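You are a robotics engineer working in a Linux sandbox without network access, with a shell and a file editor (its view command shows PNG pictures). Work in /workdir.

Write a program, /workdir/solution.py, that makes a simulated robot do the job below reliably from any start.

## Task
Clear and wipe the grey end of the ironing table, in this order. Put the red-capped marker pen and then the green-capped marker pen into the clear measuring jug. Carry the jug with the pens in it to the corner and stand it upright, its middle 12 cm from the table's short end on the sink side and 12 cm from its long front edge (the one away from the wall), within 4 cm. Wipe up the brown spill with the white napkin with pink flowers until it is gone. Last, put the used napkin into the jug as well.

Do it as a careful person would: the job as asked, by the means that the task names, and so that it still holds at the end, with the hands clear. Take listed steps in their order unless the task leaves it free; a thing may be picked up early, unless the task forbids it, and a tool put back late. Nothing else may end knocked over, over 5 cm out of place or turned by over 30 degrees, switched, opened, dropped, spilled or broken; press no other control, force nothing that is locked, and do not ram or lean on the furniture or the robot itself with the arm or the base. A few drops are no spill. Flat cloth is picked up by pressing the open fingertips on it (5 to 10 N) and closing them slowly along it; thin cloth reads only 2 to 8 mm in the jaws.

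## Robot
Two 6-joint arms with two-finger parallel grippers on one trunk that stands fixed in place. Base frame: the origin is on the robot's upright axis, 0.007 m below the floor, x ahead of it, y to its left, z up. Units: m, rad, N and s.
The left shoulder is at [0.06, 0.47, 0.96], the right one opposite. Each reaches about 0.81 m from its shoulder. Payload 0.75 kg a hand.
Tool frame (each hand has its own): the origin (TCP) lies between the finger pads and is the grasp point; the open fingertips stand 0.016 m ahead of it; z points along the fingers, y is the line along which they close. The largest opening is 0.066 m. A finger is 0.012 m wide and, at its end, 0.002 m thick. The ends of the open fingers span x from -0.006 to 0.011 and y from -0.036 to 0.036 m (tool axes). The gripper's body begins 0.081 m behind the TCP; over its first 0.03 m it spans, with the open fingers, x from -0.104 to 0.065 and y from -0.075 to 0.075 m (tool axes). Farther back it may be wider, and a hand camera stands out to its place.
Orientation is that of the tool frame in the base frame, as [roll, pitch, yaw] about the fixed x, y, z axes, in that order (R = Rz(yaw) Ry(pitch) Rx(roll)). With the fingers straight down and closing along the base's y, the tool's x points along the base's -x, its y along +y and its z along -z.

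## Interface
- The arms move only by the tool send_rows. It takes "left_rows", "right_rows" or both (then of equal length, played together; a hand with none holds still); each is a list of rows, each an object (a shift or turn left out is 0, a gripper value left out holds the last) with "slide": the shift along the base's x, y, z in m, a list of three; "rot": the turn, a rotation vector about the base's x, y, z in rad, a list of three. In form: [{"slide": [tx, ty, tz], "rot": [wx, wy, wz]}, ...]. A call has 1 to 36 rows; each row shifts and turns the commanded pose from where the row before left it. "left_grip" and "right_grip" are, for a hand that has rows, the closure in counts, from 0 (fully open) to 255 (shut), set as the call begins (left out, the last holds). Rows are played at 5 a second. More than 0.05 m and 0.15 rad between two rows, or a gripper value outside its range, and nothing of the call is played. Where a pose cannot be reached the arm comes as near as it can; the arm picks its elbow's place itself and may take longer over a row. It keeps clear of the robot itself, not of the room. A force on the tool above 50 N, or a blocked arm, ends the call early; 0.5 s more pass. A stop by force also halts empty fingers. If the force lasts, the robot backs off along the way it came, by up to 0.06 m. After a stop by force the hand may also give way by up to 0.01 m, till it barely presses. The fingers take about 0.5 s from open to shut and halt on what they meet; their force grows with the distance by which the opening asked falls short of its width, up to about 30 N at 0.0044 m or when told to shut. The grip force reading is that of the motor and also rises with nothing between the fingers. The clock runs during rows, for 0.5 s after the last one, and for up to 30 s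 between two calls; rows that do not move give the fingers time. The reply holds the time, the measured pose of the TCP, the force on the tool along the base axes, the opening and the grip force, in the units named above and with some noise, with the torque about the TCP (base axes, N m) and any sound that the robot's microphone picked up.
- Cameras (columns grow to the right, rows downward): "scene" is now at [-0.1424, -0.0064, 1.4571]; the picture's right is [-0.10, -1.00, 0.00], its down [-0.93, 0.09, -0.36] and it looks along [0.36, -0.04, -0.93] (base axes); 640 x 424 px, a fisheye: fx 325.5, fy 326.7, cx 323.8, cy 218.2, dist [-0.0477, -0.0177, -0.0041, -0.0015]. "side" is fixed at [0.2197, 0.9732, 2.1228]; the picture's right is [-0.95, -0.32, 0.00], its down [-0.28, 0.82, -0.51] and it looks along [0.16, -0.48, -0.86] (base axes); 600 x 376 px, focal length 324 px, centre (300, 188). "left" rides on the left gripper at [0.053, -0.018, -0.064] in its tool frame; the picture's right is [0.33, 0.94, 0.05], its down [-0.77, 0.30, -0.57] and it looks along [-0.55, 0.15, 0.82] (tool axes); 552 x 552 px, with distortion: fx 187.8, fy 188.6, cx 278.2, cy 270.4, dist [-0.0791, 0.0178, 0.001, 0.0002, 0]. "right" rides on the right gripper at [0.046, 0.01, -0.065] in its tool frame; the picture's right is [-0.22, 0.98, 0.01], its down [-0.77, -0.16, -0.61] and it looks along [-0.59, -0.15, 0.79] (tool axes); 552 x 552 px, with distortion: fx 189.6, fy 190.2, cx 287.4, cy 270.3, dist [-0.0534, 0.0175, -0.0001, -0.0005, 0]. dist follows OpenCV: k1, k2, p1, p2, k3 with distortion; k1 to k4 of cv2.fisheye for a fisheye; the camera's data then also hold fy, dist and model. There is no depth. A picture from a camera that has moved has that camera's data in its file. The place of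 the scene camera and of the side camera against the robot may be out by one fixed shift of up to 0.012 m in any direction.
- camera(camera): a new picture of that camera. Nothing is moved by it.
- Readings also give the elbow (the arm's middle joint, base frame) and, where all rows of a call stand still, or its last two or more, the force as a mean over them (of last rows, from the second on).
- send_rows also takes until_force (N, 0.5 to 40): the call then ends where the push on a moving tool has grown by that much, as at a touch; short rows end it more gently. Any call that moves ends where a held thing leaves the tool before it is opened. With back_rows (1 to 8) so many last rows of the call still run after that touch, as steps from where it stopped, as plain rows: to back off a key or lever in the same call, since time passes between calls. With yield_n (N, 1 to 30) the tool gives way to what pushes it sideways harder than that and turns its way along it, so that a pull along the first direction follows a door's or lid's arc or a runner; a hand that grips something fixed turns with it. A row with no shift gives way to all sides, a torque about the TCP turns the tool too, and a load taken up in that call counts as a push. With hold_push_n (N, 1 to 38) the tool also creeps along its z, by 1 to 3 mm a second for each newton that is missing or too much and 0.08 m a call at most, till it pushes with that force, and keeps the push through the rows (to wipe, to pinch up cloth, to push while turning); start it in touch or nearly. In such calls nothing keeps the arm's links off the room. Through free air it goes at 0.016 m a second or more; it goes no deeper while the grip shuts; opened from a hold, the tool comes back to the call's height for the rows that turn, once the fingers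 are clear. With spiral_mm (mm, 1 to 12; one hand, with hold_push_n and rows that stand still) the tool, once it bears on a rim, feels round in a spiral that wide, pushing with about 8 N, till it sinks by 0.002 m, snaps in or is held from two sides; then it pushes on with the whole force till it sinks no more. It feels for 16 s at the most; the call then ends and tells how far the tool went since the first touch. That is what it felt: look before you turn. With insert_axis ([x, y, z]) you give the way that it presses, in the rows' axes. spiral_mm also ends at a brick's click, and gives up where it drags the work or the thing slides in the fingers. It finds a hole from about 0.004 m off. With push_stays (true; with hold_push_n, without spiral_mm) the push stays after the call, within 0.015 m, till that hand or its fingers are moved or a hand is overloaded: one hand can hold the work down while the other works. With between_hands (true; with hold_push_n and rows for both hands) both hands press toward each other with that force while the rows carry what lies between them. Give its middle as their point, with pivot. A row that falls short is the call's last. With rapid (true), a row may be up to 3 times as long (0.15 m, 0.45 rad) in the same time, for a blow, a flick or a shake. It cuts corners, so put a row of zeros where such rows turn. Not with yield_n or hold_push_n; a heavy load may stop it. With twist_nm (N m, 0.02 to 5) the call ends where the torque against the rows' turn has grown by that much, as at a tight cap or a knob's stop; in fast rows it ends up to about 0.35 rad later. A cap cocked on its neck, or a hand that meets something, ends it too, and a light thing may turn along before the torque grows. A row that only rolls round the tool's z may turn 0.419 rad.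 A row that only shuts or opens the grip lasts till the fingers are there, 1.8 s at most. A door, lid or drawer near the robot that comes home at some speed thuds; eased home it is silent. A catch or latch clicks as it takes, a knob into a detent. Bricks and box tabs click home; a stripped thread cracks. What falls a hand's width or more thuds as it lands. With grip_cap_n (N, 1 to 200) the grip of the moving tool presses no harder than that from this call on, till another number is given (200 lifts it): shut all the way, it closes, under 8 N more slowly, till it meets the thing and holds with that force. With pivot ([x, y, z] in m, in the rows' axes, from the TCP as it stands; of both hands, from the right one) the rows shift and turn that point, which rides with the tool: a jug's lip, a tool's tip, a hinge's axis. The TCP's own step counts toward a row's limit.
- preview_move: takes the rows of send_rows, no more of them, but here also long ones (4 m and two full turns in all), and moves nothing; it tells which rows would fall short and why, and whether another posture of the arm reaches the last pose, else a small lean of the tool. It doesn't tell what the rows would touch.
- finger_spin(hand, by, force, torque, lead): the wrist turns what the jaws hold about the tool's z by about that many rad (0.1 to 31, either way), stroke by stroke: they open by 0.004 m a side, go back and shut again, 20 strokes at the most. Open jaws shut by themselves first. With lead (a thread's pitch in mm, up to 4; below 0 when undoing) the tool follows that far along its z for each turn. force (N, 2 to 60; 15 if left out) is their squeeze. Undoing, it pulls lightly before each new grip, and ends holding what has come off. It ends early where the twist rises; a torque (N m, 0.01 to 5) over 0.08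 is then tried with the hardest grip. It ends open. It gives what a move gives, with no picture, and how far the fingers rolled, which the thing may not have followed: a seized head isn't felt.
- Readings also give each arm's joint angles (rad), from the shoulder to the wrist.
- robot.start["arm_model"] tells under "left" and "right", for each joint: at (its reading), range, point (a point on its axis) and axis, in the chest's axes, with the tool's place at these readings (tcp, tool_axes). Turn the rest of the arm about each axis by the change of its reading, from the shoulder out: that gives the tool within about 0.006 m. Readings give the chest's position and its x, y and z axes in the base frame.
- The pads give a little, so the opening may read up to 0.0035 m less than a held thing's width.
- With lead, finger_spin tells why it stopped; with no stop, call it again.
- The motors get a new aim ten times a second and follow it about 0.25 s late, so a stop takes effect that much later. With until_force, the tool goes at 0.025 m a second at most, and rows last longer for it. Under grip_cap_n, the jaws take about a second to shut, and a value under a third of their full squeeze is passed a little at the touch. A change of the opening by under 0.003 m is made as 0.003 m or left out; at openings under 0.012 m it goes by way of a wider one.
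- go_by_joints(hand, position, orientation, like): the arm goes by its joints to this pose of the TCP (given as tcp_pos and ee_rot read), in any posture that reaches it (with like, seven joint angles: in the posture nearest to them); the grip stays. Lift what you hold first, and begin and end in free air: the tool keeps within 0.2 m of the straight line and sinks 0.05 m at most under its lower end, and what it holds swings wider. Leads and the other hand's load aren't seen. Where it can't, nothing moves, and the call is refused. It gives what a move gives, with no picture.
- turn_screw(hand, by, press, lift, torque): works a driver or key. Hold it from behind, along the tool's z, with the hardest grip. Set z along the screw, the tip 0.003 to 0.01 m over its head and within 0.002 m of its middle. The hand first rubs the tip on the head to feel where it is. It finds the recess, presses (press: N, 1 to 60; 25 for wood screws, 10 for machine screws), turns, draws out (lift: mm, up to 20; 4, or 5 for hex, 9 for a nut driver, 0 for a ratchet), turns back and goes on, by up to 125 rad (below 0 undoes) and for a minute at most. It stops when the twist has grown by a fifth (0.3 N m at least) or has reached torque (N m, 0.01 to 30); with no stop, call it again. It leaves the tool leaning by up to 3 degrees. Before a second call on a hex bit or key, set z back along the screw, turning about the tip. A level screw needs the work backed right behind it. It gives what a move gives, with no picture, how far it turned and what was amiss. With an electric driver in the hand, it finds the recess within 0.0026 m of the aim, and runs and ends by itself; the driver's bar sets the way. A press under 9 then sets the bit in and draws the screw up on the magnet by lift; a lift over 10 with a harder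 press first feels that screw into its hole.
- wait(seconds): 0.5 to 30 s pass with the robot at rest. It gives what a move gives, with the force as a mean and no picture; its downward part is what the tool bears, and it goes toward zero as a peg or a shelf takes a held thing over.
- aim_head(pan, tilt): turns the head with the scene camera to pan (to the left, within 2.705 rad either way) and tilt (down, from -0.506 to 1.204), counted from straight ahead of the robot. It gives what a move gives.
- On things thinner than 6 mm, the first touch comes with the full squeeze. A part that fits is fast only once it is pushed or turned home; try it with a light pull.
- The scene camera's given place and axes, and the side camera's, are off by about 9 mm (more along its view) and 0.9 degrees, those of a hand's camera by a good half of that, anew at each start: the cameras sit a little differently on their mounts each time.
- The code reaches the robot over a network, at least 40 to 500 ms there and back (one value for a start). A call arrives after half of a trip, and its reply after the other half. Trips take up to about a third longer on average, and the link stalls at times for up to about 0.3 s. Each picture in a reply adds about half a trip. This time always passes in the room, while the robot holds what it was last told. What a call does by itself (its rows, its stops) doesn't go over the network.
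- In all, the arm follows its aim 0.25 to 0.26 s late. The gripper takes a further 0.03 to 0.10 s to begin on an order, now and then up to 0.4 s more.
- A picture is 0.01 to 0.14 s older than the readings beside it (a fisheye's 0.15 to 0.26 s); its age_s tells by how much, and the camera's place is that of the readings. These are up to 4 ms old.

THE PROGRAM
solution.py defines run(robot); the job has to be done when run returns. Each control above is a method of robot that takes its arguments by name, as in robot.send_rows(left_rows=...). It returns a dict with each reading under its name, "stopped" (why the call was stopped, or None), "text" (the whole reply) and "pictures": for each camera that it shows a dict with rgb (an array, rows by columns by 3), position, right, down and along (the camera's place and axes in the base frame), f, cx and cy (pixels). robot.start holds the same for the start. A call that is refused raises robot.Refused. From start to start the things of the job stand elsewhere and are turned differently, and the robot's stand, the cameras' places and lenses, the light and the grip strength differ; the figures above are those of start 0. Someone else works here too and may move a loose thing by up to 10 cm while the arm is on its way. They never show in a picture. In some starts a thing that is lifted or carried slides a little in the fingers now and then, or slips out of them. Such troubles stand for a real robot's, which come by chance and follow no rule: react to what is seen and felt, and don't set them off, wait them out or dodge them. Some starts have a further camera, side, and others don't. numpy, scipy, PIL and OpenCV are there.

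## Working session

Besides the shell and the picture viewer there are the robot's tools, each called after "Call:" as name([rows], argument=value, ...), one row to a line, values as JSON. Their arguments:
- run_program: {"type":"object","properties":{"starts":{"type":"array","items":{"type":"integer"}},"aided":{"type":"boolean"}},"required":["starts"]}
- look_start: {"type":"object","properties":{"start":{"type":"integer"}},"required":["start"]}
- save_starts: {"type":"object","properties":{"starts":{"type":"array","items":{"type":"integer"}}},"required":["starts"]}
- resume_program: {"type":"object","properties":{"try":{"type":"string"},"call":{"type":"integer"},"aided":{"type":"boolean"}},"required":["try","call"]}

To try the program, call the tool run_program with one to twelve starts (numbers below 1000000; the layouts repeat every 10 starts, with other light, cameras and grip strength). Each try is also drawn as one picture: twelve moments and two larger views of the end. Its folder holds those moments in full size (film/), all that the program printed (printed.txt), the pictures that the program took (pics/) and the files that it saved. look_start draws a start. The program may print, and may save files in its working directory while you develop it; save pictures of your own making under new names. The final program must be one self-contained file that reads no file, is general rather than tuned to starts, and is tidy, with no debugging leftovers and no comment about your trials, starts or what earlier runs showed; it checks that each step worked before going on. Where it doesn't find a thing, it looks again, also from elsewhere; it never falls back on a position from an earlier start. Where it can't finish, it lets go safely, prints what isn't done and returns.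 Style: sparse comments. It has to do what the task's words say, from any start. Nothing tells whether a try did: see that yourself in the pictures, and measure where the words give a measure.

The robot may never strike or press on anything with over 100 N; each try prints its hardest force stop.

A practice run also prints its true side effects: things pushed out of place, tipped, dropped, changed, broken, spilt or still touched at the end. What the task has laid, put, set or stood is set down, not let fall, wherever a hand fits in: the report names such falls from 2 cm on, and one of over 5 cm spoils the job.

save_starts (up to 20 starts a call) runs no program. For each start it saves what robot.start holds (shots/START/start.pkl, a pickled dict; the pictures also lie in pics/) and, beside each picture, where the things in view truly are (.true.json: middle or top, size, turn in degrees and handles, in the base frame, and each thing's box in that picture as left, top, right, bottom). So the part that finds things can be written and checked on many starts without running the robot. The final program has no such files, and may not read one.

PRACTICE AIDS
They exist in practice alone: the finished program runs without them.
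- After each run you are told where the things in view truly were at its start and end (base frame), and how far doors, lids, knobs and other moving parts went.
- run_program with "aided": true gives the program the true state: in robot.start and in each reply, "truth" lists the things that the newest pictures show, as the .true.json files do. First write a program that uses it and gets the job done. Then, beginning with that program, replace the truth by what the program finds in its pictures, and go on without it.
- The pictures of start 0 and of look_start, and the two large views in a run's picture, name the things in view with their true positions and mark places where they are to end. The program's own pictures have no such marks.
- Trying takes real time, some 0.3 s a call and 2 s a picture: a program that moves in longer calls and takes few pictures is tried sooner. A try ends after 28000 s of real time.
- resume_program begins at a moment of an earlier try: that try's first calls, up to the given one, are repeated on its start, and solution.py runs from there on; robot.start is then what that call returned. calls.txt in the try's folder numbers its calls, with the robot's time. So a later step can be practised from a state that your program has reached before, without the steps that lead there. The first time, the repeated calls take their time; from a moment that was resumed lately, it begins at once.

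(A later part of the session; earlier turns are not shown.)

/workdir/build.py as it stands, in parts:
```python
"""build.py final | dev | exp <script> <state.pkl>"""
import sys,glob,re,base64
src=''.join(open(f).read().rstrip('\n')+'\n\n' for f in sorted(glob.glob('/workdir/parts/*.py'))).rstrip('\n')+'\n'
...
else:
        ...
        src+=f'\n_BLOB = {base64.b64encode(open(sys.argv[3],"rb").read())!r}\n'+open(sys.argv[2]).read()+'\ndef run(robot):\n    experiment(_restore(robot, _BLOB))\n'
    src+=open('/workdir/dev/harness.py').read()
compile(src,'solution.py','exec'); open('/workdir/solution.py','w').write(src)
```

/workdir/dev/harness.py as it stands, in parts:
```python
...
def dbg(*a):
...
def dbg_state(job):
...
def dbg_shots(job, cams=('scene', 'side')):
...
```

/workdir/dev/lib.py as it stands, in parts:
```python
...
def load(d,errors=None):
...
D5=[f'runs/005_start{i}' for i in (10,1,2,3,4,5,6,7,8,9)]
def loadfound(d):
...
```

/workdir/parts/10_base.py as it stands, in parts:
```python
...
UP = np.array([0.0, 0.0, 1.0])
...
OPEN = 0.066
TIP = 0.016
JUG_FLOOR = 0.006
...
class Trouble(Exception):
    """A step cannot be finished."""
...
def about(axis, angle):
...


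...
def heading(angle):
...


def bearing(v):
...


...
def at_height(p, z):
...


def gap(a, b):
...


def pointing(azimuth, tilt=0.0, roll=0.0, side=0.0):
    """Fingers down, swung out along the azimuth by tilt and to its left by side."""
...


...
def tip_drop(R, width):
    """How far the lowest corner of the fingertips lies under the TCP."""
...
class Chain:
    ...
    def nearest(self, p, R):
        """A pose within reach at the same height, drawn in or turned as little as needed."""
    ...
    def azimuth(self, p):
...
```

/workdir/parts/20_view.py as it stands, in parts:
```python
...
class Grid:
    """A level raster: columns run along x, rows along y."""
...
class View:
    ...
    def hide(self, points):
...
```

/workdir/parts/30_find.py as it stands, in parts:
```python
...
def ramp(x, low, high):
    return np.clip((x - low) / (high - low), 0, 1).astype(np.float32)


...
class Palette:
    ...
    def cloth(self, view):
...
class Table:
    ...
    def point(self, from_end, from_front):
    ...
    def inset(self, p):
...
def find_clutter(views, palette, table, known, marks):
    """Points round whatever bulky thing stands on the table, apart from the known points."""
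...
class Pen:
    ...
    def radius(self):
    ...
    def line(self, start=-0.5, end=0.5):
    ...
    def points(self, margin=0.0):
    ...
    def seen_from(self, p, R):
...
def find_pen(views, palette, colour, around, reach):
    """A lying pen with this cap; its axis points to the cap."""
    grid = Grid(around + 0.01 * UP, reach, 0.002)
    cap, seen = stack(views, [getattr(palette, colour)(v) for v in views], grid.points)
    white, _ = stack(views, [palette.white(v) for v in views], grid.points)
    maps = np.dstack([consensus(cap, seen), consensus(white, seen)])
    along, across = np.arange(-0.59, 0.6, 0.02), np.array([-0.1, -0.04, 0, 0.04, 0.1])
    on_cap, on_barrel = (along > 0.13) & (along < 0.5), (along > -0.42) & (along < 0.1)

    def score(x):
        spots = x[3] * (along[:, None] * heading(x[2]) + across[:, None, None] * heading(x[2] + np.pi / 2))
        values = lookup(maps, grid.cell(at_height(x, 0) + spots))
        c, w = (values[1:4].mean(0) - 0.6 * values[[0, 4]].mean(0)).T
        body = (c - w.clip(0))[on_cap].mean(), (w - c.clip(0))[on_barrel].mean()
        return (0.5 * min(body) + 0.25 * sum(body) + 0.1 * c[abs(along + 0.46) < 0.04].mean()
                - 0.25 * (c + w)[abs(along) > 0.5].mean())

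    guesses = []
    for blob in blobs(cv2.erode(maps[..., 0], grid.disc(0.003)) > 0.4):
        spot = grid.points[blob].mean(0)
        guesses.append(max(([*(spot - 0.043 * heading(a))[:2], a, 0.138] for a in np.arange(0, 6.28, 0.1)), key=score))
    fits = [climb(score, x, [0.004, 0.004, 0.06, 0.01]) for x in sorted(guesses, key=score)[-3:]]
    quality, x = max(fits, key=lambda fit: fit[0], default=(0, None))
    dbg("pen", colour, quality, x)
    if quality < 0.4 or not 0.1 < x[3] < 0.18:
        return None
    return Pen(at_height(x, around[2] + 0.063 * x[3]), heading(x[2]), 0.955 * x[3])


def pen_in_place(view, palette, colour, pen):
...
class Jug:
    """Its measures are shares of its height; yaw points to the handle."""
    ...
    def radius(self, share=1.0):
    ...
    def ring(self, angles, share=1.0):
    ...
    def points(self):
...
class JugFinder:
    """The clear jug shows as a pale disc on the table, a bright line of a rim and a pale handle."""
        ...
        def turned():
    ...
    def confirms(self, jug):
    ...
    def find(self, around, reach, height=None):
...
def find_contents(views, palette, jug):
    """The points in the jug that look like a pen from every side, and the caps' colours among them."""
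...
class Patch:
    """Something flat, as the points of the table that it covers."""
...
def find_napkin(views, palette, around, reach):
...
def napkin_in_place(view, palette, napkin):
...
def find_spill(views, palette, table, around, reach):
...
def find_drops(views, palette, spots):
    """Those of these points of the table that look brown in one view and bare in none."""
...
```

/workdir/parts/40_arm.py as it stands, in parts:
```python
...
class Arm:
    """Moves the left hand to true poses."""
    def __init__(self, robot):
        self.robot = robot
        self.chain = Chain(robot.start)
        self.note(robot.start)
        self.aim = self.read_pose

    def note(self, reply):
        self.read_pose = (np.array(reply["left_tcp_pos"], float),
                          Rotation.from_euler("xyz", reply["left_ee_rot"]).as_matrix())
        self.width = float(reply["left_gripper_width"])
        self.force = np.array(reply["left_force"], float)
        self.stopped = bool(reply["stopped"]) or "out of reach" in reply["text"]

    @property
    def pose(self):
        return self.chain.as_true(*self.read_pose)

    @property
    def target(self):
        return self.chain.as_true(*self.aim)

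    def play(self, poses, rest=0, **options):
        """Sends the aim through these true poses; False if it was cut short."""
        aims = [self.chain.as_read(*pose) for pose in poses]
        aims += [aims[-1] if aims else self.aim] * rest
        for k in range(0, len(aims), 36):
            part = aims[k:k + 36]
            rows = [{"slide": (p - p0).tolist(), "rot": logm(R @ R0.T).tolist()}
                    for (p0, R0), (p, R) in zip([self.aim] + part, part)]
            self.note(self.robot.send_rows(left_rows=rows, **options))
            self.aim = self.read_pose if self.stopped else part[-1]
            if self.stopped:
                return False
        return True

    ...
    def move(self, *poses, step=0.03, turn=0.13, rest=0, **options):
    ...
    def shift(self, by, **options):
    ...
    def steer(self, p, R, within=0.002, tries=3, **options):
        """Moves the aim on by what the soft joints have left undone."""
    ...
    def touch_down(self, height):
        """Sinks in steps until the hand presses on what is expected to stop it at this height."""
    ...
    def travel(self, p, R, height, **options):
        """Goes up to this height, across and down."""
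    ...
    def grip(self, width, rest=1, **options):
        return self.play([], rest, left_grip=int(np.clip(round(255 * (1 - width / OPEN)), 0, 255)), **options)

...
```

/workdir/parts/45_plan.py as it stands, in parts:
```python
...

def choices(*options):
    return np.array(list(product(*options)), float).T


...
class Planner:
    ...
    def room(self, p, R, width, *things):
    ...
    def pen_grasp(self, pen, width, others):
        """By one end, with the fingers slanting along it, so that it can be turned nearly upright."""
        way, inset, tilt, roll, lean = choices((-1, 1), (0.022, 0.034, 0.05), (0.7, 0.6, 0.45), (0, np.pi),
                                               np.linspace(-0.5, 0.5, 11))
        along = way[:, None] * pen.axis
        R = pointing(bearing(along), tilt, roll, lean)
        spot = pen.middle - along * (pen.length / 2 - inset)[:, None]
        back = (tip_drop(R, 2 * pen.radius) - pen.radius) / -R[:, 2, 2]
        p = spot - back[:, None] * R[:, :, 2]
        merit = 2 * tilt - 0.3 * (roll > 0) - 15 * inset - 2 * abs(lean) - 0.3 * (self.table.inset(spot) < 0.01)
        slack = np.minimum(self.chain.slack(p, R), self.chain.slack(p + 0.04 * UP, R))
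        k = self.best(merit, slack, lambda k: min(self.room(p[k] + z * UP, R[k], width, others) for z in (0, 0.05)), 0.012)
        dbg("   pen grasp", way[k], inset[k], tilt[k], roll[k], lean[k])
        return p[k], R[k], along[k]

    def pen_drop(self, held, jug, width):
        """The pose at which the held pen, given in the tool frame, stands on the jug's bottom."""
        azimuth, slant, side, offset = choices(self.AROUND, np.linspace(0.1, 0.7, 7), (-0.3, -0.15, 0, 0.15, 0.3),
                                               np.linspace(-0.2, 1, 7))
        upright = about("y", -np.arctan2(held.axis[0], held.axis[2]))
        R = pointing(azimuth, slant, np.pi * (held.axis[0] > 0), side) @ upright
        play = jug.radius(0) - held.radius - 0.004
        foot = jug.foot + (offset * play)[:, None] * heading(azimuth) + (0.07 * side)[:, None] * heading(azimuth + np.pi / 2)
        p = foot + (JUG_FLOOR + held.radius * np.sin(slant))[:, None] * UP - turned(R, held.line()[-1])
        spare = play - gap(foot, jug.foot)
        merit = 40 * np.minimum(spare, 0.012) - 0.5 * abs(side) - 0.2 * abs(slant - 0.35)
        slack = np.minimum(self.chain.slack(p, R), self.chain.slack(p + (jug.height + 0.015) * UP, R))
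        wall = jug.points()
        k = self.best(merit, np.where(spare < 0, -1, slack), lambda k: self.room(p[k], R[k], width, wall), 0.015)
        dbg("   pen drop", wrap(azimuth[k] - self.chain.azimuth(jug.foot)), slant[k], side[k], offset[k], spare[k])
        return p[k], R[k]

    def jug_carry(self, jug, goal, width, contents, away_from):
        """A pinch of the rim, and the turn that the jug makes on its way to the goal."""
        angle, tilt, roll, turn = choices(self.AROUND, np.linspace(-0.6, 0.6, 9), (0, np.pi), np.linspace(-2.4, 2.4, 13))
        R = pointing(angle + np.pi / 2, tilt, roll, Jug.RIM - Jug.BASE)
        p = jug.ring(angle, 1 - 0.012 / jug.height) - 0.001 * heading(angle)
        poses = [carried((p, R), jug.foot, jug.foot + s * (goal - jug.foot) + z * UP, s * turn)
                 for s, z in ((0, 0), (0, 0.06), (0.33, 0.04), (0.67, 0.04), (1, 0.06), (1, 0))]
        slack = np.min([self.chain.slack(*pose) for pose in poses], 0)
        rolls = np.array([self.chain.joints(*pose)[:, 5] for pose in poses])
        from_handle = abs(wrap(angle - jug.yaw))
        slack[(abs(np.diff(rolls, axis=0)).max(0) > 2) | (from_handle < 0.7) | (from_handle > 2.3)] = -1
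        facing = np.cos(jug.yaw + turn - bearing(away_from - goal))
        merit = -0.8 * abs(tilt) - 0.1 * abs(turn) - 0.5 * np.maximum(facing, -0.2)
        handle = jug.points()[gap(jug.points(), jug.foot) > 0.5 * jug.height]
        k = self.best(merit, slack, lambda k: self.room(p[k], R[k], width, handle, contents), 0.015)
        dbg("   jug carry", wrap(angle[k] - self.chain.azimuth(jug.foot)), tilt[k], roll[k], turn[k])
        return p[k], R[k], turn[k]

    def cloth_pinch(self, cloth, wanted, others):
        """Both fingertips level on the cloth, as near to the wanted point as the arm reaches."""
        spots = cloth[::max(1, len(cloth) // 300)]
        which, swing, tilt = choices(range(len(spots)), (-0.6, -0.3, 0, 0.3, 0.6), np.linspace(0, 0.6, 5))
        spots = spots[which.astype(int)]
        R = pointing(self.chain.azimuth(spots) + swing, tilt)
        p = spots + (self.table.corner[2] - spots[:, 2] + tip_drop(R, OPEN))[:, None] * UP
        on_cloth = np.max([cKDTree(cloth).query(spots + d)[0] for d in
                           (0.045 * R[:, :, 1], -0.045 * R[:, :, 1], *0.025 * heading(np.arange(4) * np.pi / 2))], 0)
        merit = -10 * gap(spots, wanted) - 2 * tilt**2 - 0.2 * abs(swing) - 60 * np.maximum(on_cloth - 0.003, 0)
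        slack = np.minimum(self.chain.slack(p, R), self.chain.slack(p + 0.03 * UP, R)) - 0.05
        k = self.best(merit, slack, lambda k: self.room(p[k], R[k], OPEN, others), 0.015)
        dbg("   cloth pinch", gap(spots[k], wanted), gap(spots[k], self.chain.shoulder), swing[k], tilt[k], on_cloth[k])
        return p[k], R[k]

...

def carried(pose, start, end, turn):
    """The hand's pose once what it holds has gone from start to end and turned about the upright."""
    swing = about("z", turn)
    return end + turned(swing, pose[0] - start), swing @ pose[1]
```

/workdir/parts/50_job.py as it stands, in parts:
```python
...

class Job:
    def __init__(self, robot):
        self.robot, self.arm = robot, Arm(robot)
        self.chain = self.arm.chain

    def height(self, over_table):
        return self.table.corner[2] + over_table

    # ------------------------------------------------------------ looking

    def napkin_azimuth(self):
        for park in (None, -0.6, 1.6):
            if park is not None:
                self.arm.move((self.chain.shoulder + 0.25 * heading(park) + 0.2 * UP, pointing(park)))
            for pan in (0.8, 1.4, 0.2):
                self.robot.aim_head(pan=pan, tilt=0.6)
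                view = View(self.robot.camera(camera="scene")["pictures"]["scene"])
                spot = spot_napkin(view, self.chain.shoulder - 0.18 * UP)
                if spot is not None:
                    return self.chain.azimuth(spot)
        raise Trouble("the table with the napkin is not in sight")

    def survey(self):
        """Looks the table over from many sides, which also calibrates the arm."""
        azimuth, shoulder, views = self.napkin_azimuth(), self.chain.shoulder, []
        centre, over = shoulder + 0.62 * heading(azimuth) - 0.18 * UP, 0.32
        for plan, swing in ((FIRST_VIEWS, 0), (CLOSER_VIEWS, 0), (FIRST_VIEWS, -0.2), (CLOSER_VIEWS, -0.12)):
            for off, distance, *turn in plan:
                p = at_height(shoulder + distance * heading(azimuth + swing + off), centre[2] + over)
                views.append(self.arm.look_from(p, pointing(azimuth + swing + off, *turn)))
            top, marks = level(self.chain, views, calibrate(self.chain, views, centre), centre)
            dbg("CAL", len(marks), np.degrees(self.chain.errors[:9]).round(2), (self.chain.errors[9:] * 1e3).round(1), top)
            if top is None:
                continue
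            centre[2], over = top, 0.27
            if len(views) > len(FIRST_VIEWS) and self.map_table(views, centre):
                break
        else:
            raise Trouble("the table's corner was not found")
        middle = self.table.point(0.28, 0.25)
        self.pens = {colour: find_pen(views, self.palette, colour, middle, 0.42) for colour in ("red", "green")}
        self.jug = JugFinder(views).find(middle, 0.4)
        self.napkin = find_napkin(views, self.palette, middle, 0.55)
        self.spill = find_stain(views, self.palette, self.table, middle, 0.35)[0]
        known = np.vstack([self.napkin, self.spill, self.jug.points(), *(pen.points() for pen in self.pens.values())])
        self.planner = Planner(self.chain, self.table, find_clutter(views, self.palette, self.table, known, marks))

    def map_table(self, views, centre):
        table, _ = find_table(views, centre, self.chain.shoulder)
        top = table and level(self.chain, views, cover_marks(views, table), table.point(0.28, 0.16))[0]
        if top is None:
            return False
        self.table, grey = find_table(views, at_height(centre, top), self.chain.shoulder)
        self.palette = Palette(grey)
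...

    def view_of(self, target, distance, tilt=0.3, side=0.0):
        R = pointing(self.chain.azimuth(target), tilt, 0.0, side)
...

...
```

```bash
cd /workdir && python - <<'E'
s=open('parts/30_find.py').read()
s=s.replace("if quality < 0.4 or","if quality < 0.5 or")
open('parts/30_find.py','w').write(s)

s=open('parts/45_plan.py').read()
s=s.replace("def pen_drop(self, held, jug, width):","def pen_drop(self, held, jug, width, contents):")
s=s.replace('''        azimuth, slant, side, offset = choices(self.AROUND, np.linspace(0.1, 0.7, 7), (-0.3, -0.15, 0, 0.15, 0.3),
                                               np.linspace(-0.2, 1, 7))''','''        azimuth, slant, side, offset, hover = choices(self.AROUND, np.linspace(0.1, 0.7, 7), np.linspace(-0.3, 0.3, 5),
                                                      np.linspace(-0.2, 0.8, 6), (0.002, 0.008))''')
s=s.replace("(JUG_FLOOR + held.radius * np.sin(slant))","(JUG_FLOOR + hover + held.radius * np.sin(slant))")
s=s.replace('''- 0.2 * abs(slant - 0.35)
''','''- 0.2 * abs(slant - 0.35) - 25 * hover
        if len(contents):
            body = p + np.array([turned(R, point) for point in held.line()[::3]])
            way_in = body[-1] + np.linspace(0, jug.height, 7)[:, None, None] * UP
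            distance = cKDTree(contents).query(np.vstack([body, way_in]), distance_upper_bound=held.radius)[0]
            merit -= 1.5 * (1 - distance / held.radius).clip(0).mean(0)
''')
s=s.replace('''        return p[k], R[k], along[k]''','''        return p[k], R[k], replace(pen, axis=along[k])''')
s=s.replace("jug.ring(angle, 1 - 0.012 / jug.height)","jug.ring(angle, 1 - 0.016 / jug.height)")
i=s.index('    def cloth_pinch'); j=s.index('def carried(')
s=s[:i]+'''    def cloth_pinch(self, cloth, others):
        """Both fingertips level on the cloth, as near to its middle as the arm reaches."""
        spots, tree = cloth.points[::max(1, len(cloth.points) // 500)], cKDTree(cloth.points)
        which, swing, tilt = choices(range(len(spots)), (-0.8, -0.4, 0, 0.4, 0.8), np.linspace(0, 0.7, 8))
        spots = spots[which.astype(int)]
        R = pointing(self.chain.azimuth(spots) + swing, tilt)
        p = spots + (self.table.corner[2] - spots[:, 2] + tip_drop(R, OPEN))[:, None] * UP
        around = [0.04 * R[:, :, 1], -0.04 * R[:, :, 1], *0.025 * heading(self.AROUND[::9])]
        off_cloth = np.max([tree.query(spots + d)[0] for d in around], 0)
        merit = -20 * gap(spots, cloth.middle) - tilt**2 - 0.2 * abs(swing) - 60 * np.maximum(off_cloth - 0.003, 0)
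        slack = np.minimum(self.chain.slack(p, R), self.chain.slack(p + 0.03 * UP, R)) - 0.02
        slack[self.table.inset(spots) < 0.04] = -1
        k = self.best(merit, slack, lambda k: self.room(p[k], R[k], OPEN, others), 0.015)
        dbg("   cloth pinch", gap(spots[k], cloth.middle), gap(spots[k], self.chain.shoulder), swing[k], tilt[k], off_cloth[k])
        return p[k], R[k]

    def strokes(self, stain, jug):
        """Poses that come in from the side away from the jug and go to and fro over the stain, where there is room."""
        middle, wall = stain.middle, jug.points()
        along = heading(bearing(jug.foot - middle))
        axes = np.array([along, np.cross(UP, along)])
        extent = (stain.points - middle) @ axes.T
        (back, right), (ahead, left) = extent.min(0) - (0.025, 0.005), extent.max(0) + (0.015, 0.005)
        lanes = np.linspace(right, left, int(np.ceil((left - right) / 0.035)) + 1)
        turns = [(back - 0.03, 0), (ahead, 0)]
        for n, lane in enumerate(lanes):
            turns += [(ahead, lane), (back, lane)][::(-1)**n]
        turns.append((-turns[-1][0] / 2, 0))
        track = middle + np.vstack([np.linspace(a, b, int(norm(np.subtract(b, a)) / 0.018) + 1, endpoint=False)
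                                    for a, b in zip(turns, turns[1:])]) @ axes
        swing, tilt, roll = choices(np.linspace(-1.6, 1.6, 9), np.linspace(0, 0.6, 5), np.linspace(-1.6, 1.6, 9))
        R = pointing(self.chain.azimuth(middle) + swing, tilt, roll)
        to_tcp = tip_drop(R, 0)[:, None] * UP - TIP * R[:, :, 2] * (1, 1, 0)
        home = middle - 0.03 * along - 0.02 * self.table.to_wall
        outline = track[(track @ heading(self.AROUND[::4]).T).argmax(0)]

        def drawn_in(spot, k):
            for q in np.linspace(spot, home, int(gap(spot, home) / 0.006) + 2):
                if self.chain.slack(q + to_tcp[k], R[k]) >= 0 and self.room(q + to_tcp[k], R[k], 0.004, wall) > 0.018:
                    return q
            return None

        best, least = None, np.inf
        effort = 0.012 * tilt + 0.001 * abs(roll) + 0.0005 * abs(swing)
        for k in np.argsort(effort):
            cost = effort[k]
            for spot in [home, *outline]:
                q = drawn_in(spot, k) if cost < least else None
                cost += np.inf if q is None else gap(q, spot) / len(outline)
            if cost < least:
                best, least = k, cost
        if best is None:
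            raise Trouble("the hand has no room at the spill")
        spots = [q for q in (drawn_in(spot, best) for spot in track) if q is not None]
        dbg("   strokes", swing[best], tilt[best], roll[best], least, len(track), len(spots), cdist(stain.points, spots).min(1).max())
        return [(q + to_tcp[best], R[best]) for q in spots]

    def stuffing(self, jug):
        """The hand upright in the jug's mouth."""
        depth, tilt, roll = choices((0.03, 0.022, 0.014, 0.006), (0, 0.15, 0.3), np.linspace(-0.8, 0.8, 5))
        p, R, wall = jug.top - depth[:, None] * UP, pointing(self.chain.azimuth(jug.foot), tilt, roll), jug.points()
        k = self.best(20 * depth - tilt - 0.1 * abs(roll), self.chain.slack(p, R),
                      lambda k: self.room(p[k], R[k], CLOTH_RELEASE, wall), 0.012)
        dbg("   stuffing", depth[k], tilt[k], roll[k])
        return p[k], R[k]


'''+s[j:]
s=s.replace('''def choices(''','''CLOTH_RELEASE = 0.018


def choices(''',1)
open('parts/45_plan.py','w').write(s)

s=open('parts/50_job.py').read()
i=s.index('class Job:'); j=s.index('    def napkin_azimuth'); k=s.index('        middle = self.table.point(0.28, 0.25)'); l=s.index('    def map_table'); m=s.index('    def view_of')
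s=s[:i].rstrip('\n')+'''
CLEAR = 0.23
CLOTH_CLEAR = 0.36


class Job:
    def __init__(self, robot):
        self.robot, self.arm = robot, Arm(robot)
        self.chain = self.arm.chain
        self.table = self.palette = self.planner = self.taken_from = self.jug_height = None
        self.things = {}
        self.contents = np.zeros((0, 3))
        self.hang = 0.0

    @property
    def jug(self):
        return self.things["jug"]

    def height(self, over_table):
        return self.table.corner[2] + over_table

    # ------------------------------------------------------------ looking

'''+s[j:k]+'''        for name in ("red", "green", "jug", "napkin", "spill"):
            self.things[name] = self.find(name, views, self.table.point(0.28, 0.25), 0.42)
        known = [thing.points if isinstance(thing, Patch) else thing.points() for thing in self.things.values() if thing]
        clutter = find_clutter(views, self.palette, self.table, np.vstack([self.table.corner, *known]), marks)
        self.planner = Planner(self.chain, self.table, clutter)
        for name, thing in self.things.items():
            if thing is None:
                self.locate(name)
        self.jug_height = self.jug.height

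'''+s[l:m]+'''    def find(self, name, views, around, reach):
        around = at_height(around, self.height(0))
        if name == "jug":
            return JugFinder(views).find(around, reach, self.jug_height)
        if name == "napkin":
            return find_napkin(views, self.palette, around, reach + 0.13)
        if name == "spill":
            return find_spill(views, self.palette, self.table, around, reach)
        return find_pen(views, self.palette, name, around, reach)

    def view_of(self, target, over_table, tilt, roll=0.0, side=0.0):
        R = pointing(self.chain.azimuth(target), tilt, roll, side)
        p = target + R[:, 2] * (self.height(over_table) - target[2]) / R[2, 2]
        self.arm.travel(p, R, self.height(CLEAR))
        return self.arm.look()

    def close_views(self, name):
        middle = self.things[name].middle
        if name == "jug":
            return [self.view_of(self.jug.top, CLEAR, 0.1, 0.0, side) for side in (-0.3, 0.3)]
        if name == "napkin":
            return [self.view_of(middle, CLEAR, 0.65, -2.4, 0.1), self.view_of(middle, CLEAR, 0.5, -1.2, -0.15)]
        return [self.view_of(middle, CLEAR, 0.25, 0.0, side) for side in (-0.15, 0.15)]

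    def locate(self, name):
        """Looks at a thing where it was last seen; if it is gone, looks the table over for it."""
        for _ in range(4):
            if self.things[name] is None:
                views = [self.view_of(self.table.point(*spot), 0.3, *turn) for spot, *turn in SEARCH_VIEWS]
                self.things[name] = self.find(name, views, self.table.point(0.3, 0.25), 0.45)
            last = self.things[name]
            if last is not None:
                views = self.close_views(name)
                found = self.things[name] = self.find(name, views, last.middle, 0.2)
                if found is not None and gap(found.middle, last.middle) < (0.15 if name == "napkin" else 0.025):
                    return views
        raise Trouble(f"the {NAMES.get(name, name)} was not found")

    # ------------------------------------------------------------ letting go

    def release(self, width, rise):
        self.arm.grip(width, rest=3)
        self.taken_from = None
        p, R = self.arm.target
        self.arm.move(self.chain.nearest(p + rise * UP, R), step=0.015)
        self.arm.grip(OPEN)

    def withdraw(self):
        """Puts back what the hand holds and lifts it clear."""
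        if self.taken_from is not None and self.arm.holds:
            p, R = self.taken_from
            self.arm.travel(p + 0.03 * UP, R, max(p[2] + 0.05, self.arm.pose[0][2]), step=0.02)
            self.arm.touch_down(p[2])
            self.release(self.arm.width + 0.02, 0.07)
        if self.table is not None:
            p, R = self.arm.pose
            self.arm.travel(at_height(p, self.height(0.28)), R, self.height(0.28))

    # ------------------------------------------------------------ pens

    def put_pen(self, colour):
        for _ in range(7):
            held = self.take_pen(colour)
            if held is None:
                continue
            self.lower_pen(held)
            self.release(2 * held.radius + 0.008, 0.08)
            views = [self.arm.look()] + self.locate("jug")
            self.contents, colours = find_contents(views, self.palette, self.jug)
            if colour in colours:
                del self.things[colour]
                return
        raise Trouble(f"the {NAMES[colour]} does not stay in the fingers")

    def take_pen(self, colour):
        """Returns the pen as it lies in the hand, or None."""
        arm, before = self.arm, None
        for _ in range(4):
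            views, pen = self.locate(colour), self.things[colour]
            others = [self.jug]
            for other in set(NAMES) & set(self.things) - {colour}:
                self.things[other] = self.find(other, views, self.things[other].middle, 0.2) or self.things[other]
                others.append(self.things[other])
            width = 2 * pen.radius + 0.022
            p, R, pen = self.planner.pen_grasp(pen, width, np.vstack([thing.points() for thing in others]))
            arm.travel(p + 0.05 * UP, R, self.height(CLEAR))
            if pen_in_place(arm.look(), self.palette, colour, self.things[colour]) or unmoved(pen, before):
                break
            before = pen
        arm.grip(width)
        arm.steer(p + 0.018 * UP, R, 0.003)
        arm.steer(p + 0.006 * UP, R, tries=1)
        arm.touch_down(p[2])
        arm.grip(0, rest=2)
        held, self.taken_from = pen.seen_from(*arm.pose), (p, R)
        held.middle[1] = held.axis[1] = 0
        arm.shift(0.06 * UP, step=0.015)
        if pen.radius < arm.width < 3 * pen.radius:
            return held
        self.withdraw()
        self.release(width, 0)
        return None

    def lower_pen(self, held):
        """Stands the held pen in the jug; ends early if it slips out."""
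        arm = self.arm

        def look():
            at, facing = arm.pose
            return arm.look().hide(at + held.points(0.003) @ facing.T)

        doubted = None
        for attempt in range(6):
            jug = self.jug
            p, R = self.planner.pen_drop(held, jug, 2 * held.radius + 0.008, self.contents)
            over = p + (jug.height + 0.02) * UP
            arm.travel(over, R, over[2] + 0.02)
            for rise in (None, 0.05):
                if rise and arm.holds:
                    arm.move((p + rise * UP, R), step=0.015, rest=1)
                if not arm.holds:
                    return
                if not (unmoved(jug, doubted) or JugFinder([look()]).confirms(jug)):
                    break
            else:
                if arm.steer(p + 0.025 * UP, R, 0.003, tries=2):
                    arm.steer(p, R, tries=1)
                return
            views = []
            for side in (-0.04, 0.04):
                back = R[:, 2] * (over[2] - jug.foot[2]) / R[2, 2] + (side * (1 + attempt)) * R[:, 1]
                arm.travel(at_height(jug.foot + back, over[2] + 0.02), R, over[2] + 0.02)
                views.append(look())
            found = self.find("jug", views, jug.foot, 0.25)
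            if found is not None:
                self.contents = self.contents + found.foot - jug.foot
                self.things["jug"], doubted = found, jug
        raise Trouble("the jug was not found")

    # ------------------------------------------------------------ the jug

    def place_jug(self):
        goal = self.table.point(0.12, 0.12)
        for _ in range(7):
            if gap(self.jug.foot, goal) < 0.018:
                return
            self.carry_jug(goal)
            views = self.locate("jug")
            self.contents, _ = find_contents(views, self.palette, self.jug)
            dbg("goal", goal, self.jug.foot)
        raise Trouble("the jug does not stay in the fingers")

    def carry_jug(self, goal):
        arm, jug, width = self.arm, self.jug, 0.024
        p, R, turn = self.planner.jug_carry(jug, goal, width, self.contents, self.things["spill"].middle)
        arm.travel(p + 0.06 * UP, R, self.height(CLEAR))
        if not JugFinder([arm.look()]).confirms(jug):
            return
        arm.grip(width)
        arm.steer(p + 0.042 * UP, R, 0.003)
        arm.steer(p, R, 0.003, tries=2)
        arm.grip(0, rest=2)
        grasp = self.taken_from = arm.pose
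        shares = np.linspace(0, 1, 3 + int(max(gap(goal, jug.foot) / 0.014, abs(turn) / 0.08)))
        way = [carried(grasp, jug.foot, jug.foot + s * (goal - jug.foot) + 0.05 * UP, s * turn) for s in shares]
        p, R = carried(grasp, jug.foot, goal, turn)
        if (arm.holds and arm.shift(0.055 * UP, step=0.012) and arm.play(way, rest=1)
                and arm.move((p + 0.025 * UP, R), step=0.01) and arm.steer(p + 0.012 * UP, R, tries=1)):
            arm.touch_down(p[2])
        elif arm.holds:
            arm.touch_down(grasp[0][2])
        self.release(width, 0.085)

    # ------------------------------------------------------------ the napkin

    def take_napkin(self):
        """Pinches the napkin by its middle, after sliding it nearer if that is out of reach."""
        arm, before, slides = self.arm, None, 0
        for _ in range(8):
            self.release(OPEN, 0.03)
            self.locate("napkin")
            napkin = self.things["napkin"]
            p, R = self.planner.cloth_pinch(napkin, self.jug.points())
            arm.travel(p + 0.06 * UP, R, self.height(CLEAR))
            if not (napkin_in_place(arm.look(), self.palette, napkin) or unmoved(napkin, before)):
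                before = napkin
                continue
            arm.move((p + 0.025 * UP, R), step=0.015)
            arm.steer(p + 0.008 * UP, R, tries=1)
            arm.touch_down(p[2] + 0.002)
            short = (napkin.middle - p) @ self.table.to_wall
            if short > 0.04 and slides < 2:
                arm.shift(-min(short - 0.01, 0.075) * self.table.to_wall, step=0.012)
                slides += 1
                continue
            for width in np.linspace(OPEN, 0, 6)[1:]:
                arm.grip(width)
            self.taken_from, self.hang = (p, R), max(0.19, gap(napkin.points, p).max())
            if arm.holds and arm.shift(0.06 * UP, step=0.015) and arm.holds:
                return
        raise Trouble("the napkin does not stay in the fingers")

    def look_past_napkin(self, target, side):
        """A view of the target from beside it, where the hanging napkin hides little."""
        R = pointing(self.chain.azimuth(target), 0.15)
        p = target + 0.15 * side * R[:, 1] - 0.03 * self.table.to_wall
        self.arm.travel(at_height(p, self.height(CLOTH_CLEAR)), R, self.height(CLOTH_CLEAR), step=0.035)
        return self.arm.look()

    def wipe(self):
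        arm, spill = self.arm, self.things["spill"]
        spots = Grid(spill.middle, 0.12, 0.002).points.reshape(-1, 3)
        spots = spots[(cKDTree(spill.points).query(spots)[0] < 0.03) & (gap(spots, self.jug.foot) > self.jug.radius())]
        stain = spill
        for attempt in range(6):
            if not arm.holds:
                self.take_napkin()
            strokes = self.planner.strokes(stain, self.jug)
            p, R = strokes[0]
            dbg_state(self)
            if arm.travel(p + 0.2 * UP, R, self.height(CLOTH_CLEAR)) and arm.move((p + 0.014 * UP, R), step=0.02):
                arm.touch_down(p[2] + 0.004)
                lead = arm.target[0] - p
                arm.play([(q + lead, R) for q, _ in strokes])
                dbg_shots(self, ("scene",))
            if not arm.holds:
                continue
            views = [self.look_past_napkin(spill.middle, side) for side in (1, -1)]
            drops, hidden = find_drops(views, self.palette, spots)
            if hidden < 0.1 and len(drops) <= 8 * attempt + 5:
                return
            stain = Patch(drops) if len(drops) > 5 else spill
        raise Trouble("some of the spill remains")

    def stow_napkin(self):
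        arm = self.arm
        dbg_state(self)
        views = [self.look_past_napkin(self.jug.foot, 1)]
        self.things["jug"] = self.find("jug", views, self.jug.foot, 0.25) or self.jug
        jug = self.jug
        p, R = self.planner.stuffing(jug)
        top = jug.top + (self.hang + 0.03) * UP
        tilted = about("z", self.chain.azimuth(top)) @ about("y", -0.5) @ about("z", -self.chain.azimuth(top)) @ R
        arm.travel(top, tilted, top[2])
        dbg_shots(self, ("scene",))
        heights = np.arange(self.hang + 0.01, 0.085, -0.0025)
        angles = 0.55 * np.arange(len(heights))
        circling = [(jug.top + z * UP + 0.65 * jug.radius() * min(1, a) * heading(a), tilted) for z, a in zip(heights, angles)]
        arm.move(*circling, (jug.top + 0.07 * UP, tilted))
        dbg_shots(self, ("scene",))
        arm.move((jug.top + 0.03 * UP, R), (p + 0.025 * UP, R), step=0.015)
        arm.steer(p, R, tries=1)
        self.release(CLOTH_RELEASE, 0.12)
        dbg_shots(self, ("scene",))
        self.locate("jug")
        dbg_state(self)


def unmoved(thing, before):
    return before is not None and gap(thing.middle, before.middle) < 0.008


def run(robot):
    job = Job(robot)
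    steps = [("looking the table over", job.survey),
             ("putting the red pen into the jug", lambda: job.put_pen("red")),
             ("putting the green pen into the jug", lambda: job.put_pen("green")),
             ("standing the jug at the corner", job.place_jug),
             ("wiping up the spill", job.wipe),
             ("putting the napkin into the jug", job.stow_napkin)]
    while steps:
        try:
            dbg("STEP", steps[0][0])
            steps[0][1]()
            dbg_state(job)
        except (Trouble, robot.Refused) as trouble:
            print(f"Stopped: {trouble}. Not done: {'; '.join(name for name, _ in steps)}.")
            break
        steps.pop(0)
    job.withdraw()
'''
s=s.replace('''CLEAR = 0.23''','''# Places of the table to search, from its end and its front, with tilt, roll and side tilt.
SEARCH_VIEWS = [((0.5, 0.25), 0.3, 0.0, 0.1), ((0.3, 0.3), 0.4, 0.0, 0.0), ((0.08, 0.25), 0.3, 0.0, -0.1),
                ((0.15, 0.35), 0.6, -2.4, 0.0), ((0.35, 0.2), 0.5, -2.4, 0.0)]
NAMES = {"red": "red pen", "green": "green pen"}
CLEAR = 0.23''',1)
open('parts/50_job.py','w').write(s)

s=open('parts/40_arm.py').read()
s=s.replace('''    def play(self''','''    @property
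    def holds(self):
        return self.shut and self.width > 0.0008

    def play(self''',1)
s=s.replace("        self.aim = self.read_pose\n\n","        self.aim, self.shut = self.read_pose, False\n\n",1)
s=s.replace('''        return self.play([], rest, left_grip''','''        self.shut = width == 0
        return self.play([], rest, left_grip''',1)
open('parts/40_arm.py','w').write(s)
s=open('build.py').read()
s=s.replace("    src+=open('/workdir/dev/harness.py')","    if sys.argv[1]=='dev' and len(sys.argv)>2: src=src.replace('    while steps:',f'    steps = steps[:{sys.argv[2]}]\\n    while steps:')\n    src+=open('/workdir/dev/harness.py')")
open('build.py','w').write(s)
E
cat > dev/t11.py <<'E'
from lib import *
import lib
lib.dbg=lambda *a: print(*[round(float(x),3) if isinstance(x,(float,np.floating)) else x for x in a],end=' |') if 'plan' not in a[0] else None
for d in D5:
    log,ch,V,S,tb,grey,pens,jug,nap,sp=loadfound(d); C=pickle.load(open(d+'/clutter.pkl','rb')); pl=Planner(ch,tb,C); t=time.time()
    goal=tb.point(.115,.115); p,R,turn=pl.jug_carry(jug,goal,.025,np.zeros((0,3)),sp[0].mean(0)); j=Jug(goal,jug.height,jug.yaw+turn)
    pl.cloth_pinch(Patch(nap),j.points()); pl.strokes(Patch(sp[0]),j); pl.stuffing(j)
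    az=ch.azimuth(goal); print(np.round([ch.slack(j.top+.21*UP+.04*heading(az),pointing(az,t)) for t in(0,.25,.5,.75)],2),round(time.time()-t,1))
E
OMP_NUM_THREADS=1 python dev/t11.py
```

```text
   jug carry 3.017 0.0 0.0 0.0 |   cloth pinch 0.083 0.708 0.0 0.7 0.001 |   strokes -0.8 0.6 -0.4 0.027 67 67 0.02 |   stuffing 0.03 0.0 0.0 |[-0.46  0.15  0.55  0.55] 5.5
   jug carry 2.66 0.0 3.142 0.0 |   cloth pinch 0.006 0.669 0.0 0.5 0.001 |   strokes -1.2 0.6 1.6 0.021 52 52 0.019 |   stuffing 0.03 0.0 0.0 |[0.4  0.71 0.81 0.47] 3.5
   jug carry -3.068 0.0 0.0 0.0 |   cloth pinch 0.111 0.695 0.0 0.6 0.001 |   strokes -1.2 0.6 -0.4 0.017 56 56 0.018 |   stuffing 0.03 0.0 0.0 |[-0.48 -0.21  0.35  0.69] 4.0
   jug carry -2.124 0.0 0.0 0.4 |   cloth pinch 0.034 0.7 0.0 0.7 0.001 |   strokes -1.2 0.6 0.0 0.012 52 52 0.018 |   stuffing 0.03 0.0 0.0 |[-0.29  0.27  0.6   0.79] 3.9
   jug carry 0.032 0.0 3.142 0.0 |   cloth pinch 0.006 0.682 0.0 0.6 0.002 |   strokes -1.2 0.6 1.6 0.025 58 58 0.019 |   stuffing 0.03 0.0 0.0 |[0.42 0.74 0.78 0.43] 5.4
   jug carry 2.931 0.0 0.0 0.0 |   cloth pinch 0.055 0.707 0.0 0.7 0.001 |   strokes -1.2 0.6 -0.8 0.018 67 67 0.015 |   stuffing 0.03 0.0 0.0 |[-0.15  0.36  0.69  0.49] 3.6
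   jug carry -2.612 0.0 0.0 0.0 |   cloth pinch 0.077 0.699 0.0 0.7 0.002 |   strokes -0.8 0.6 -0.4 0.018 69 69 0.019 |   stuffing 0.03 0.0 0.0 |[-0.47  0.23  0.61  0.41] 4.5
   jug carry 2.564 0.0 0.0 1.2 |   cloth pinch 0.002 0.697 0.0 0.7 0.001 |   strokes -1.2 0.6 1.6 0.035 69 69 0.017 |   stuffing 0.03 0.0 0.0 |[0.4  0.71 0.76 0.4 ] 5.3
   jug carry -1.078 0.0 3.142 0.0 |   cloth pinch 0.011 0.674 0.0 0.6 0.001 |   strokes -1.2 0.6 1.6 0.036 57 57 0.019 |   stuffing 0.03 0.0 0.0 |[0.42 0.76 0.75 0.4 ] 5.1
   jug carry 2.388 0.0 3.142 0.0 |   cloth pinch 0.015 0.711 0.0 0.7 0.001 |   strokes -1.2 0.6 -0.4 0.013 52 52 0.018 |   stuffing 0.03 0.0 0.0 |[-0.04  0.33  0.68  0.82] 4.2
```

```bash
cd /workdir && python build.py dev && python -m pyflakes solution.py 2>/dev/null | head
```

```text
(no output)
```

Call:
run_program(starts=[0,1,2,9], aided=true)

```text
start 0: the program ran to its end; ended at 359 s after 186 calls; force stops 0; side effects: none; picture: runs/012_start0/film.png
truly, at the start (base frame, m): marker pen middle [0.552, 0.609, 0.763], turned 153.0 degrees; measuring jug middle [0.417, 0.865, 0.821], turned -51.0 degrees; marker pen middle [0.605, 0.69, 0.763], turned 152.0 degrees; grey table corner top [0.457, 0.706, 0.755], turned -51.0 degrees; flowered napkin middle [0.754, 0.829, 0.755], its own corners [[0.557, 0.841, 0.755], [0.727, 0.646, 0.756], [0.932, 0.814, 0.755], [0.762, 1.009, 0.755]], 100% lying open; lint roller middle [0.61, -0.519, 0.857], turned -31.0 degrees; grimy old sponge middle [0.634, -0.671, 0.847]; small brass cash box key middle [0.414, -0.825, 0.861], turned -51.0 degrees; cash box lock middle [0.43, -0.84, 0.86], turned to -0.0 degrees (shut 0.0, open 90.0)
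truly, at the end (base frame, m): marker pen middle [0.513, 0.614, 0.809], turned 45.0 degrees; measuring jug middle [0.519, 0.604, 0.821], turned -44.0 degrees; marker pen middle [0.498, 0.632, 0.818], turned 103.0 degrees; grey table corner top [0.457, 0.706, 0.755], turned -51.0 degrees; flowered napkin middle [0.524, 0.602, 0.837], its own corners [[0.473, 0.636, 0.759], [0.501, 0.569, 0.808], [0.554, 0.596, 0.833], [0.513, 0.665, 0.888]], 12% lying open; lint roller middle [0.61, -0.519, 0.857], turned -31.0 degrees; grimy old sponge middle [0.634, -0.671, 0.847]; small brass cash box key middle [0.414, -0.825, 0.861], turned -51.0 degrees; cash box lock middle [0.43, -0.84, 0.86], turned to -0.0 degrees (shut 0.0, open 90.0)
truly, parts that move: cash box lock turns from 0 (shut) to 90 (open) degrees: -0 at the start, -0 to -0 on the way, -0 at the end; left brass key turns from -60 (shut) to 60 (open) degrees: -60 at the start, -60 to -60 on the way, -60 at the end; right brass key turns from -60 (shut) to 60 (open) degrees: -60 at the start, -60 to -60 on the way, -60 at the end

start 1: the program ran to its end; ended at 477 s after 224 calls; force stops 0; side effects: none; picture: runs/012_start1/film.png
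truly, at the start (base frame, m): marker pen middle [0.442, 0.667, 0.755], turned 142.0 degrees; measuring jug middle [0.235, 0.878, 0.818], turned -52.0 degrees; marker pen middle [0.446, 0.752, 0.755], turned -11.0 degrees; grey table corner top [0.291, 0.736, 0.746], turned -40.0 degrees; flowered napkin middle [0.557, 0.918, 0.747], its own corners [[0.36, 0.889, 0.747], [0.568, 0.732, 0.747], [0.735, 0.94, 0.747], [0.527, 1.096, 0.747]], 100% lying open; lint roller middle [0.694, -0.434, 0.848], turned -20.0 degrees; grimy old sponge middle [0.749, -0.579, 0.838]
truly, at the end (base frame, m): marker pen middle [0.355, 0.671, 0.807], turned -132.0 degrees; measuring jug middle [0.371, 0.646, 0.818], turned -59.0 degrees; marker pen middle [0.36, 0.653, 0.806], turned 165.0 degrees; grey table corner top [0.291, 0.736, 0.746], turned -40.0 degrees; flowered napkin middle [0.366, 0.647, 0.817], its own corners [[0.32, 0.69, 0.84], [0.347, 0.638, 0.766], [0.388, 0.618, 0.75], [0.407, 0.649, 0.751]], 13% lying open; lint roller middle [0.694, -0.434, 0.848], turned -20.0 degrees; grimy old sponge middle [0.749, -0.579, 0.838]
truly, parts that move: right brass key turns from -60 (shut) to 60 (open) degrees: -60 at the start, -60 to -60 on the way, -60 at the end; left brass key turns from -60 (shut) to 60 (open) degrees: -60 at the start, -60 to -60 on the way, -60 at the end
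Stopped: the jug was not found. Not done: putting the napkin into the jug.

start 2: the program ran to its end; ended at 573 s after 291 calls; force stops 0; side effects: none; picture: runs/012_start2/film.png
truly, at the start (base frame, m): marker pen middle [0.509, 0.711, 0.825], turned 164.0 degrees; measuring jug middle [0.288, 1.013, 0.897], turned -152.0 degrees; marker pen middle [0.562, 0.805, 0.825], turned 146.0 degrees; grey table corner top [0.376, 0.834, 0.815], turned -49.0 degrees; flowered napkin middle [0.694, 0.985, 0.816], its own corners [[0.477, 0.987, 0.816], [0.675, 0.783, 0.816], [0.89, 0.978, 0.816], [0.693, 1.182, 0.816]], 100% lying open; lint roller middle [0.61, -0.497, 0.928], turned -29.0 degrees; small brass cash box key middle [0.404, -0.832, 0.937], turned -49.0 degrees
truly, at the end (base frame, m): marker pen middle [0.442, 0.701, 0.882], turned -107.0 degrees; measuring jug middle [0.419, 0.699, 0.897], turned -141.0 degrees; marker pen middle [0.429, 0.716, 0.882], turned 53.0 degrees; grey table corner top [0.376, 0.834, 0.815], turned -49.0 degrees; flowered napkin middle [0.432, 0.724, 0.938], its own corners [[0.435, 0.656, 0.84], [0.445, 0.714, 0.883], [0.508, 0.806, 0.97], [0.374, 0.751, 0.939]], 22% lying open; lint roller middle [0.61, -0.497, 0.928], turned -29.0 degrees; small brass cash box key middle [0.404, -0.832, 0.937], turned -49.0 degrees
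truly, parts that move: left brass key turns from -60 (shut) to 60 (open) degrees: -60 at the start, -60 to -60 on the way, -60 at the end; right brass key turns from -60 (shut) to 60 (open) degrees: -60 at the start, -60 to -60 on the way, -60 at the end
Stopped: the jug was not found. Not done: putting the napkin into the jug.

start 9: the program ran to its end; ended at 496 s after 279 calls; force stops 0; side effects: none; picture: runs/012_start9/film.png
truly, at the start (base frame, m): marker pen middle [0.394, 0.719, 0.837], turned 164.0 degrees; measuring jug middle [0.205, 0.953, 0.907], turned -44.0 degrees; marker pen middle [0.466, 0.788, 0.837], turned -61.0 degrees; grey table corner top [0.274, 0.785, 0.828], turned -44.0 degrees; flowered napkin middle [0.582, 0.966, 0.828], its own corners [[0.362, 0.95, 0.828], [0.581, 0.76, 0.829], [0.781, 0.977, 0.828], [0.563, 1.166, 0.828]], 100% lying open; lint roller middle [0.631, -0.541, 0.939], turned -24.0 degrees
truly, at the end (base frame, m): marker pen middle [0.352, 0.677, 0.89], turned 144.0 degrees; measuring jug middle [0.363, 0.655, 0.907], turned -44.0 degrees; marker pen middle [0.365, 0.657, 0.893], turned 40.0 degrees; grey table corner top [0.274, 0.785, 0.828], turned -44.0 degrees; flowered napkin middle [0.566, 0.922, 0.843], its own corners [[0.513, 0.841, 0.831], [0.574, 0.874, 0.828], [0.586, 0.963, 0.828], [0.567, 0.929, 0.828]], 23% lying open; folded teal batik headscarf middle [0.403, 1.206, 0.95], its own corners [[0.233, 1.19, 0.951], [0.238, 1.186, 0.953], [0.242, 1.189, 0.955], [0.244, 1.196, 0.956]], 27% lying open; folded brown cloth middle [0.394, 1.211, 0.943], its own corners [[0.21, 1.19, 0.944], [0.217, 1.186, 0.946], [0.22, 1.189, 0.948], [0.222, 1.197, 0.949]],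 26% lying open; folded blue jersey middle [0.357, 1.214, 0.918]; folded white shirt middle [0.359, 1.223, 0.877]; folded beige trousers middle [0.364, 1.209, 0.843]; lint roller middle [0.631, -0.541, 0.939], turned -24.0 degrees
truly, parts that move: right brass key turns from -60 (shut) to 60 (open) degrees: -60 at the start, -60 to -60 on the way, -60 at the end; left brass key turns from -60 (shut) to 60 (open) degrees: -60 at the start, -60 to -60 on the way, -60 at the end
Stopped: some of the spill remains. Not done: wiping up the spill; putting the napkin into the jug.
```

```bash
cd /workdir; cat > dev/log.py <<'E'
"""log.py run [from to] [all]: compact event log"""
import sys,re
a,b=(int(sys.argv[2]),int(sys.argv[3])) if len(sys.argv)>3 else (27,9999); out=[]; last=None
for l in open(f'/workdir/runs/{sys.argv[1]}/dbg.txt'):
    m=re.match(r'\[(\d+)\]\s*(.*)',l)
    if not m: out.append(l.strip()); continue
    i,t=int(m[1]),m[2].replace('np.float64','').replace('np.float32','')
    if not a<=i<=b or t.startswith(('plan','STATE','NAP','clutter')): continue
    r=re.search(r' t (\S+) .* w (\S+) (\S+)\s*(.*)',t)
    if r and 'all' not in sys.argv:
        if r[4].strip(): t=f'!! w{r[2]} '+r[4][:110]
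        elif "'left_grip': 255" in t: t=f'shut {r[2]}'
        else: continue
    j=re.match(r'jug \[(.*?)\] Jug\(foot=array\(\[(.*?), (.*?),.*yaw=\((.*?)\)\) (\S+) (\S+) (\S+)',t)
    if j: t=f'jug q{max(map(float,j[1].split())):.2f} ({float(j[2]):.3f} {float(j[3]):.3f} {float(j[4]):.1f}) r{float(j[5]):.2f}'
    else: t=re.sub(r'(\.\d{3})\d+',r'\1',t)
    t=re.sub(r'\s+',' ',t).replace('STEP ','\nSTEP ')
    out.append((f'[{i}] ' if i!=last else '')+t); last=i
print('; '.join(out))
E
python dev/log.py 012_start9; grep -h '!!' <(for s in 0 1 2; do python dev/log.py 012_start$s | tr ';' '\n'; done)
```

```text
[30] pen red 0.897 [0.402 0.712 2.793 0.142]; pen green 0.824 [0.480 0.778 5.207 0.156]; pen grasp -1.0 0.022 0.7 0.0 0.0; [32] pen in place [(0.997), (1.0)]; [38] touch 0.950 9.551; [39] shut 0.021; [40] pen drop 2.562 0.4 0.0 0.4 0.023; [41] !! w0.0 stopped in row 7 (left hand): the held thing left the tool; the commanded pose is now the measured one ['stopp; [49] jug q0.82 (0.208 0.961 5.5) r0.79; contents 4 [0 0 4]; [53] pen red 0.906 [0.355 0.726 2.832 0.154]; [57] pen red 0.879 [0.353 0.728 2.812 0.143]; pen green 0.784 [0.481 0.778 5.205 0.157]; pen grasp -1.0 0.022 0.7 0.0 0.0; [59] pen in place [(1.0), (1.0)]; [65] touch 1.086 12.019; [66] shut 0.018; [67] pen drop -2.499 0.4 0.0 0.4 0.023; [69] jug in place 0.507; [71] jug in place 0.624; [82] jug q0.79 (0.209 0.962 5.5) r0.80; contents 1658 [737 0 921]; 
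STEP putting the green pen into the jug; [86] pen green 0.882 [0.481 0.780 5.209 0.152]; pen grasp -1.0 0.022 0.7 0.0 0.0; [88] pen in place [(1.0), (1.0)]; [94] touch -0.587 8.099; [95] shut 0.021; [96] !! w0.0 stopped in row 5 (left hand): the held thing left the tool; the commanded pose is now the measured one ['stopp; [104] pen green 0.883 [0.477 0.781 5.184 0.152]; pen grasp -1.0 0.022 0.7 0.0 0.0; [106] pen in place [(1.0), (1.0)]; [112] touch -0.246 11.651; [113] shut 0.020; [114] pen drop 2.562 0.4 0.0 0.6 0.015; [116] jug in place 0.409; [118] jug in place 0.620; [128] jug q0.82 (0.209 0.963 5.5) r0.83; contents 2380 [ 448 665 1223]; 
STEP standing the jug at the corner; jug carry 2.562 0.0 3.141 0.0; [130] jug in place 0.550; [135] shut 0.004; [144] touch -1.069 13.407; [151] jug q0.30 (0.353 0.936 2.6) r0.26; [161] jug q0.79 (0.364 0.660 5.5) r0.86; [165] jug q0.80 (0.363 0.662 5.5) r0.86; contents 4147 [1115 673 1736]; goal [0.361 0.661 0.822] [0.363 0.661 0.822]; 
STEP wiping up the spill; [172] cloth pinch 0.022 0.699 0.0 0.7 0.001; [174] napkin in place 0.952 0.586; [180] touch -3.142 12.423; [185] shut 0.011; [186] strokes -1.2 0.6 -0.4 0.009 52 52 0.017; [195] touch 2.830 20.830; [202] drops 0 hidden 0.336; strokes -1.2 0.6 -0.4 0.009 52 52 0.017; [211] touch 0.083 18.083; [218] drops 4 hidden 0.302; strokes -1.2 0.6 -0.4 0.009 52 52 0.017; [226] touch 0.151 14.151; [233] drops 0 hidden 0.723; strokes -1.2 0.6 -0.4 0.009 52 52 0.017; [240] touch 2.447 12.447; [247] drops 8 hidden 0.710; strokes -1.6 0.6 -0.4 0.008 16 16 0.008; [248] !! w0.011 ['left hand out of reach, approached as far as the arm can: row 9 (row 9: joint 5 at its end (1 is at the shou; [252] drops 16 hidden 0.576; strokes -1.2 0.6 -0.4 0.008 21 21 0.009; [259] touch -1.386 8.613; [265] drops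 16 hidden 0.405; [275] touch 2.425 8.425
 [140] !! w0.065 ['the left forearm leant on something, up to 11 N']
 [141] !! w0.066 ['the left forearm leant on something, up to 6 N']
 [142] !! w0.065 ['the left forearm leant on something, up to 4 N']
```

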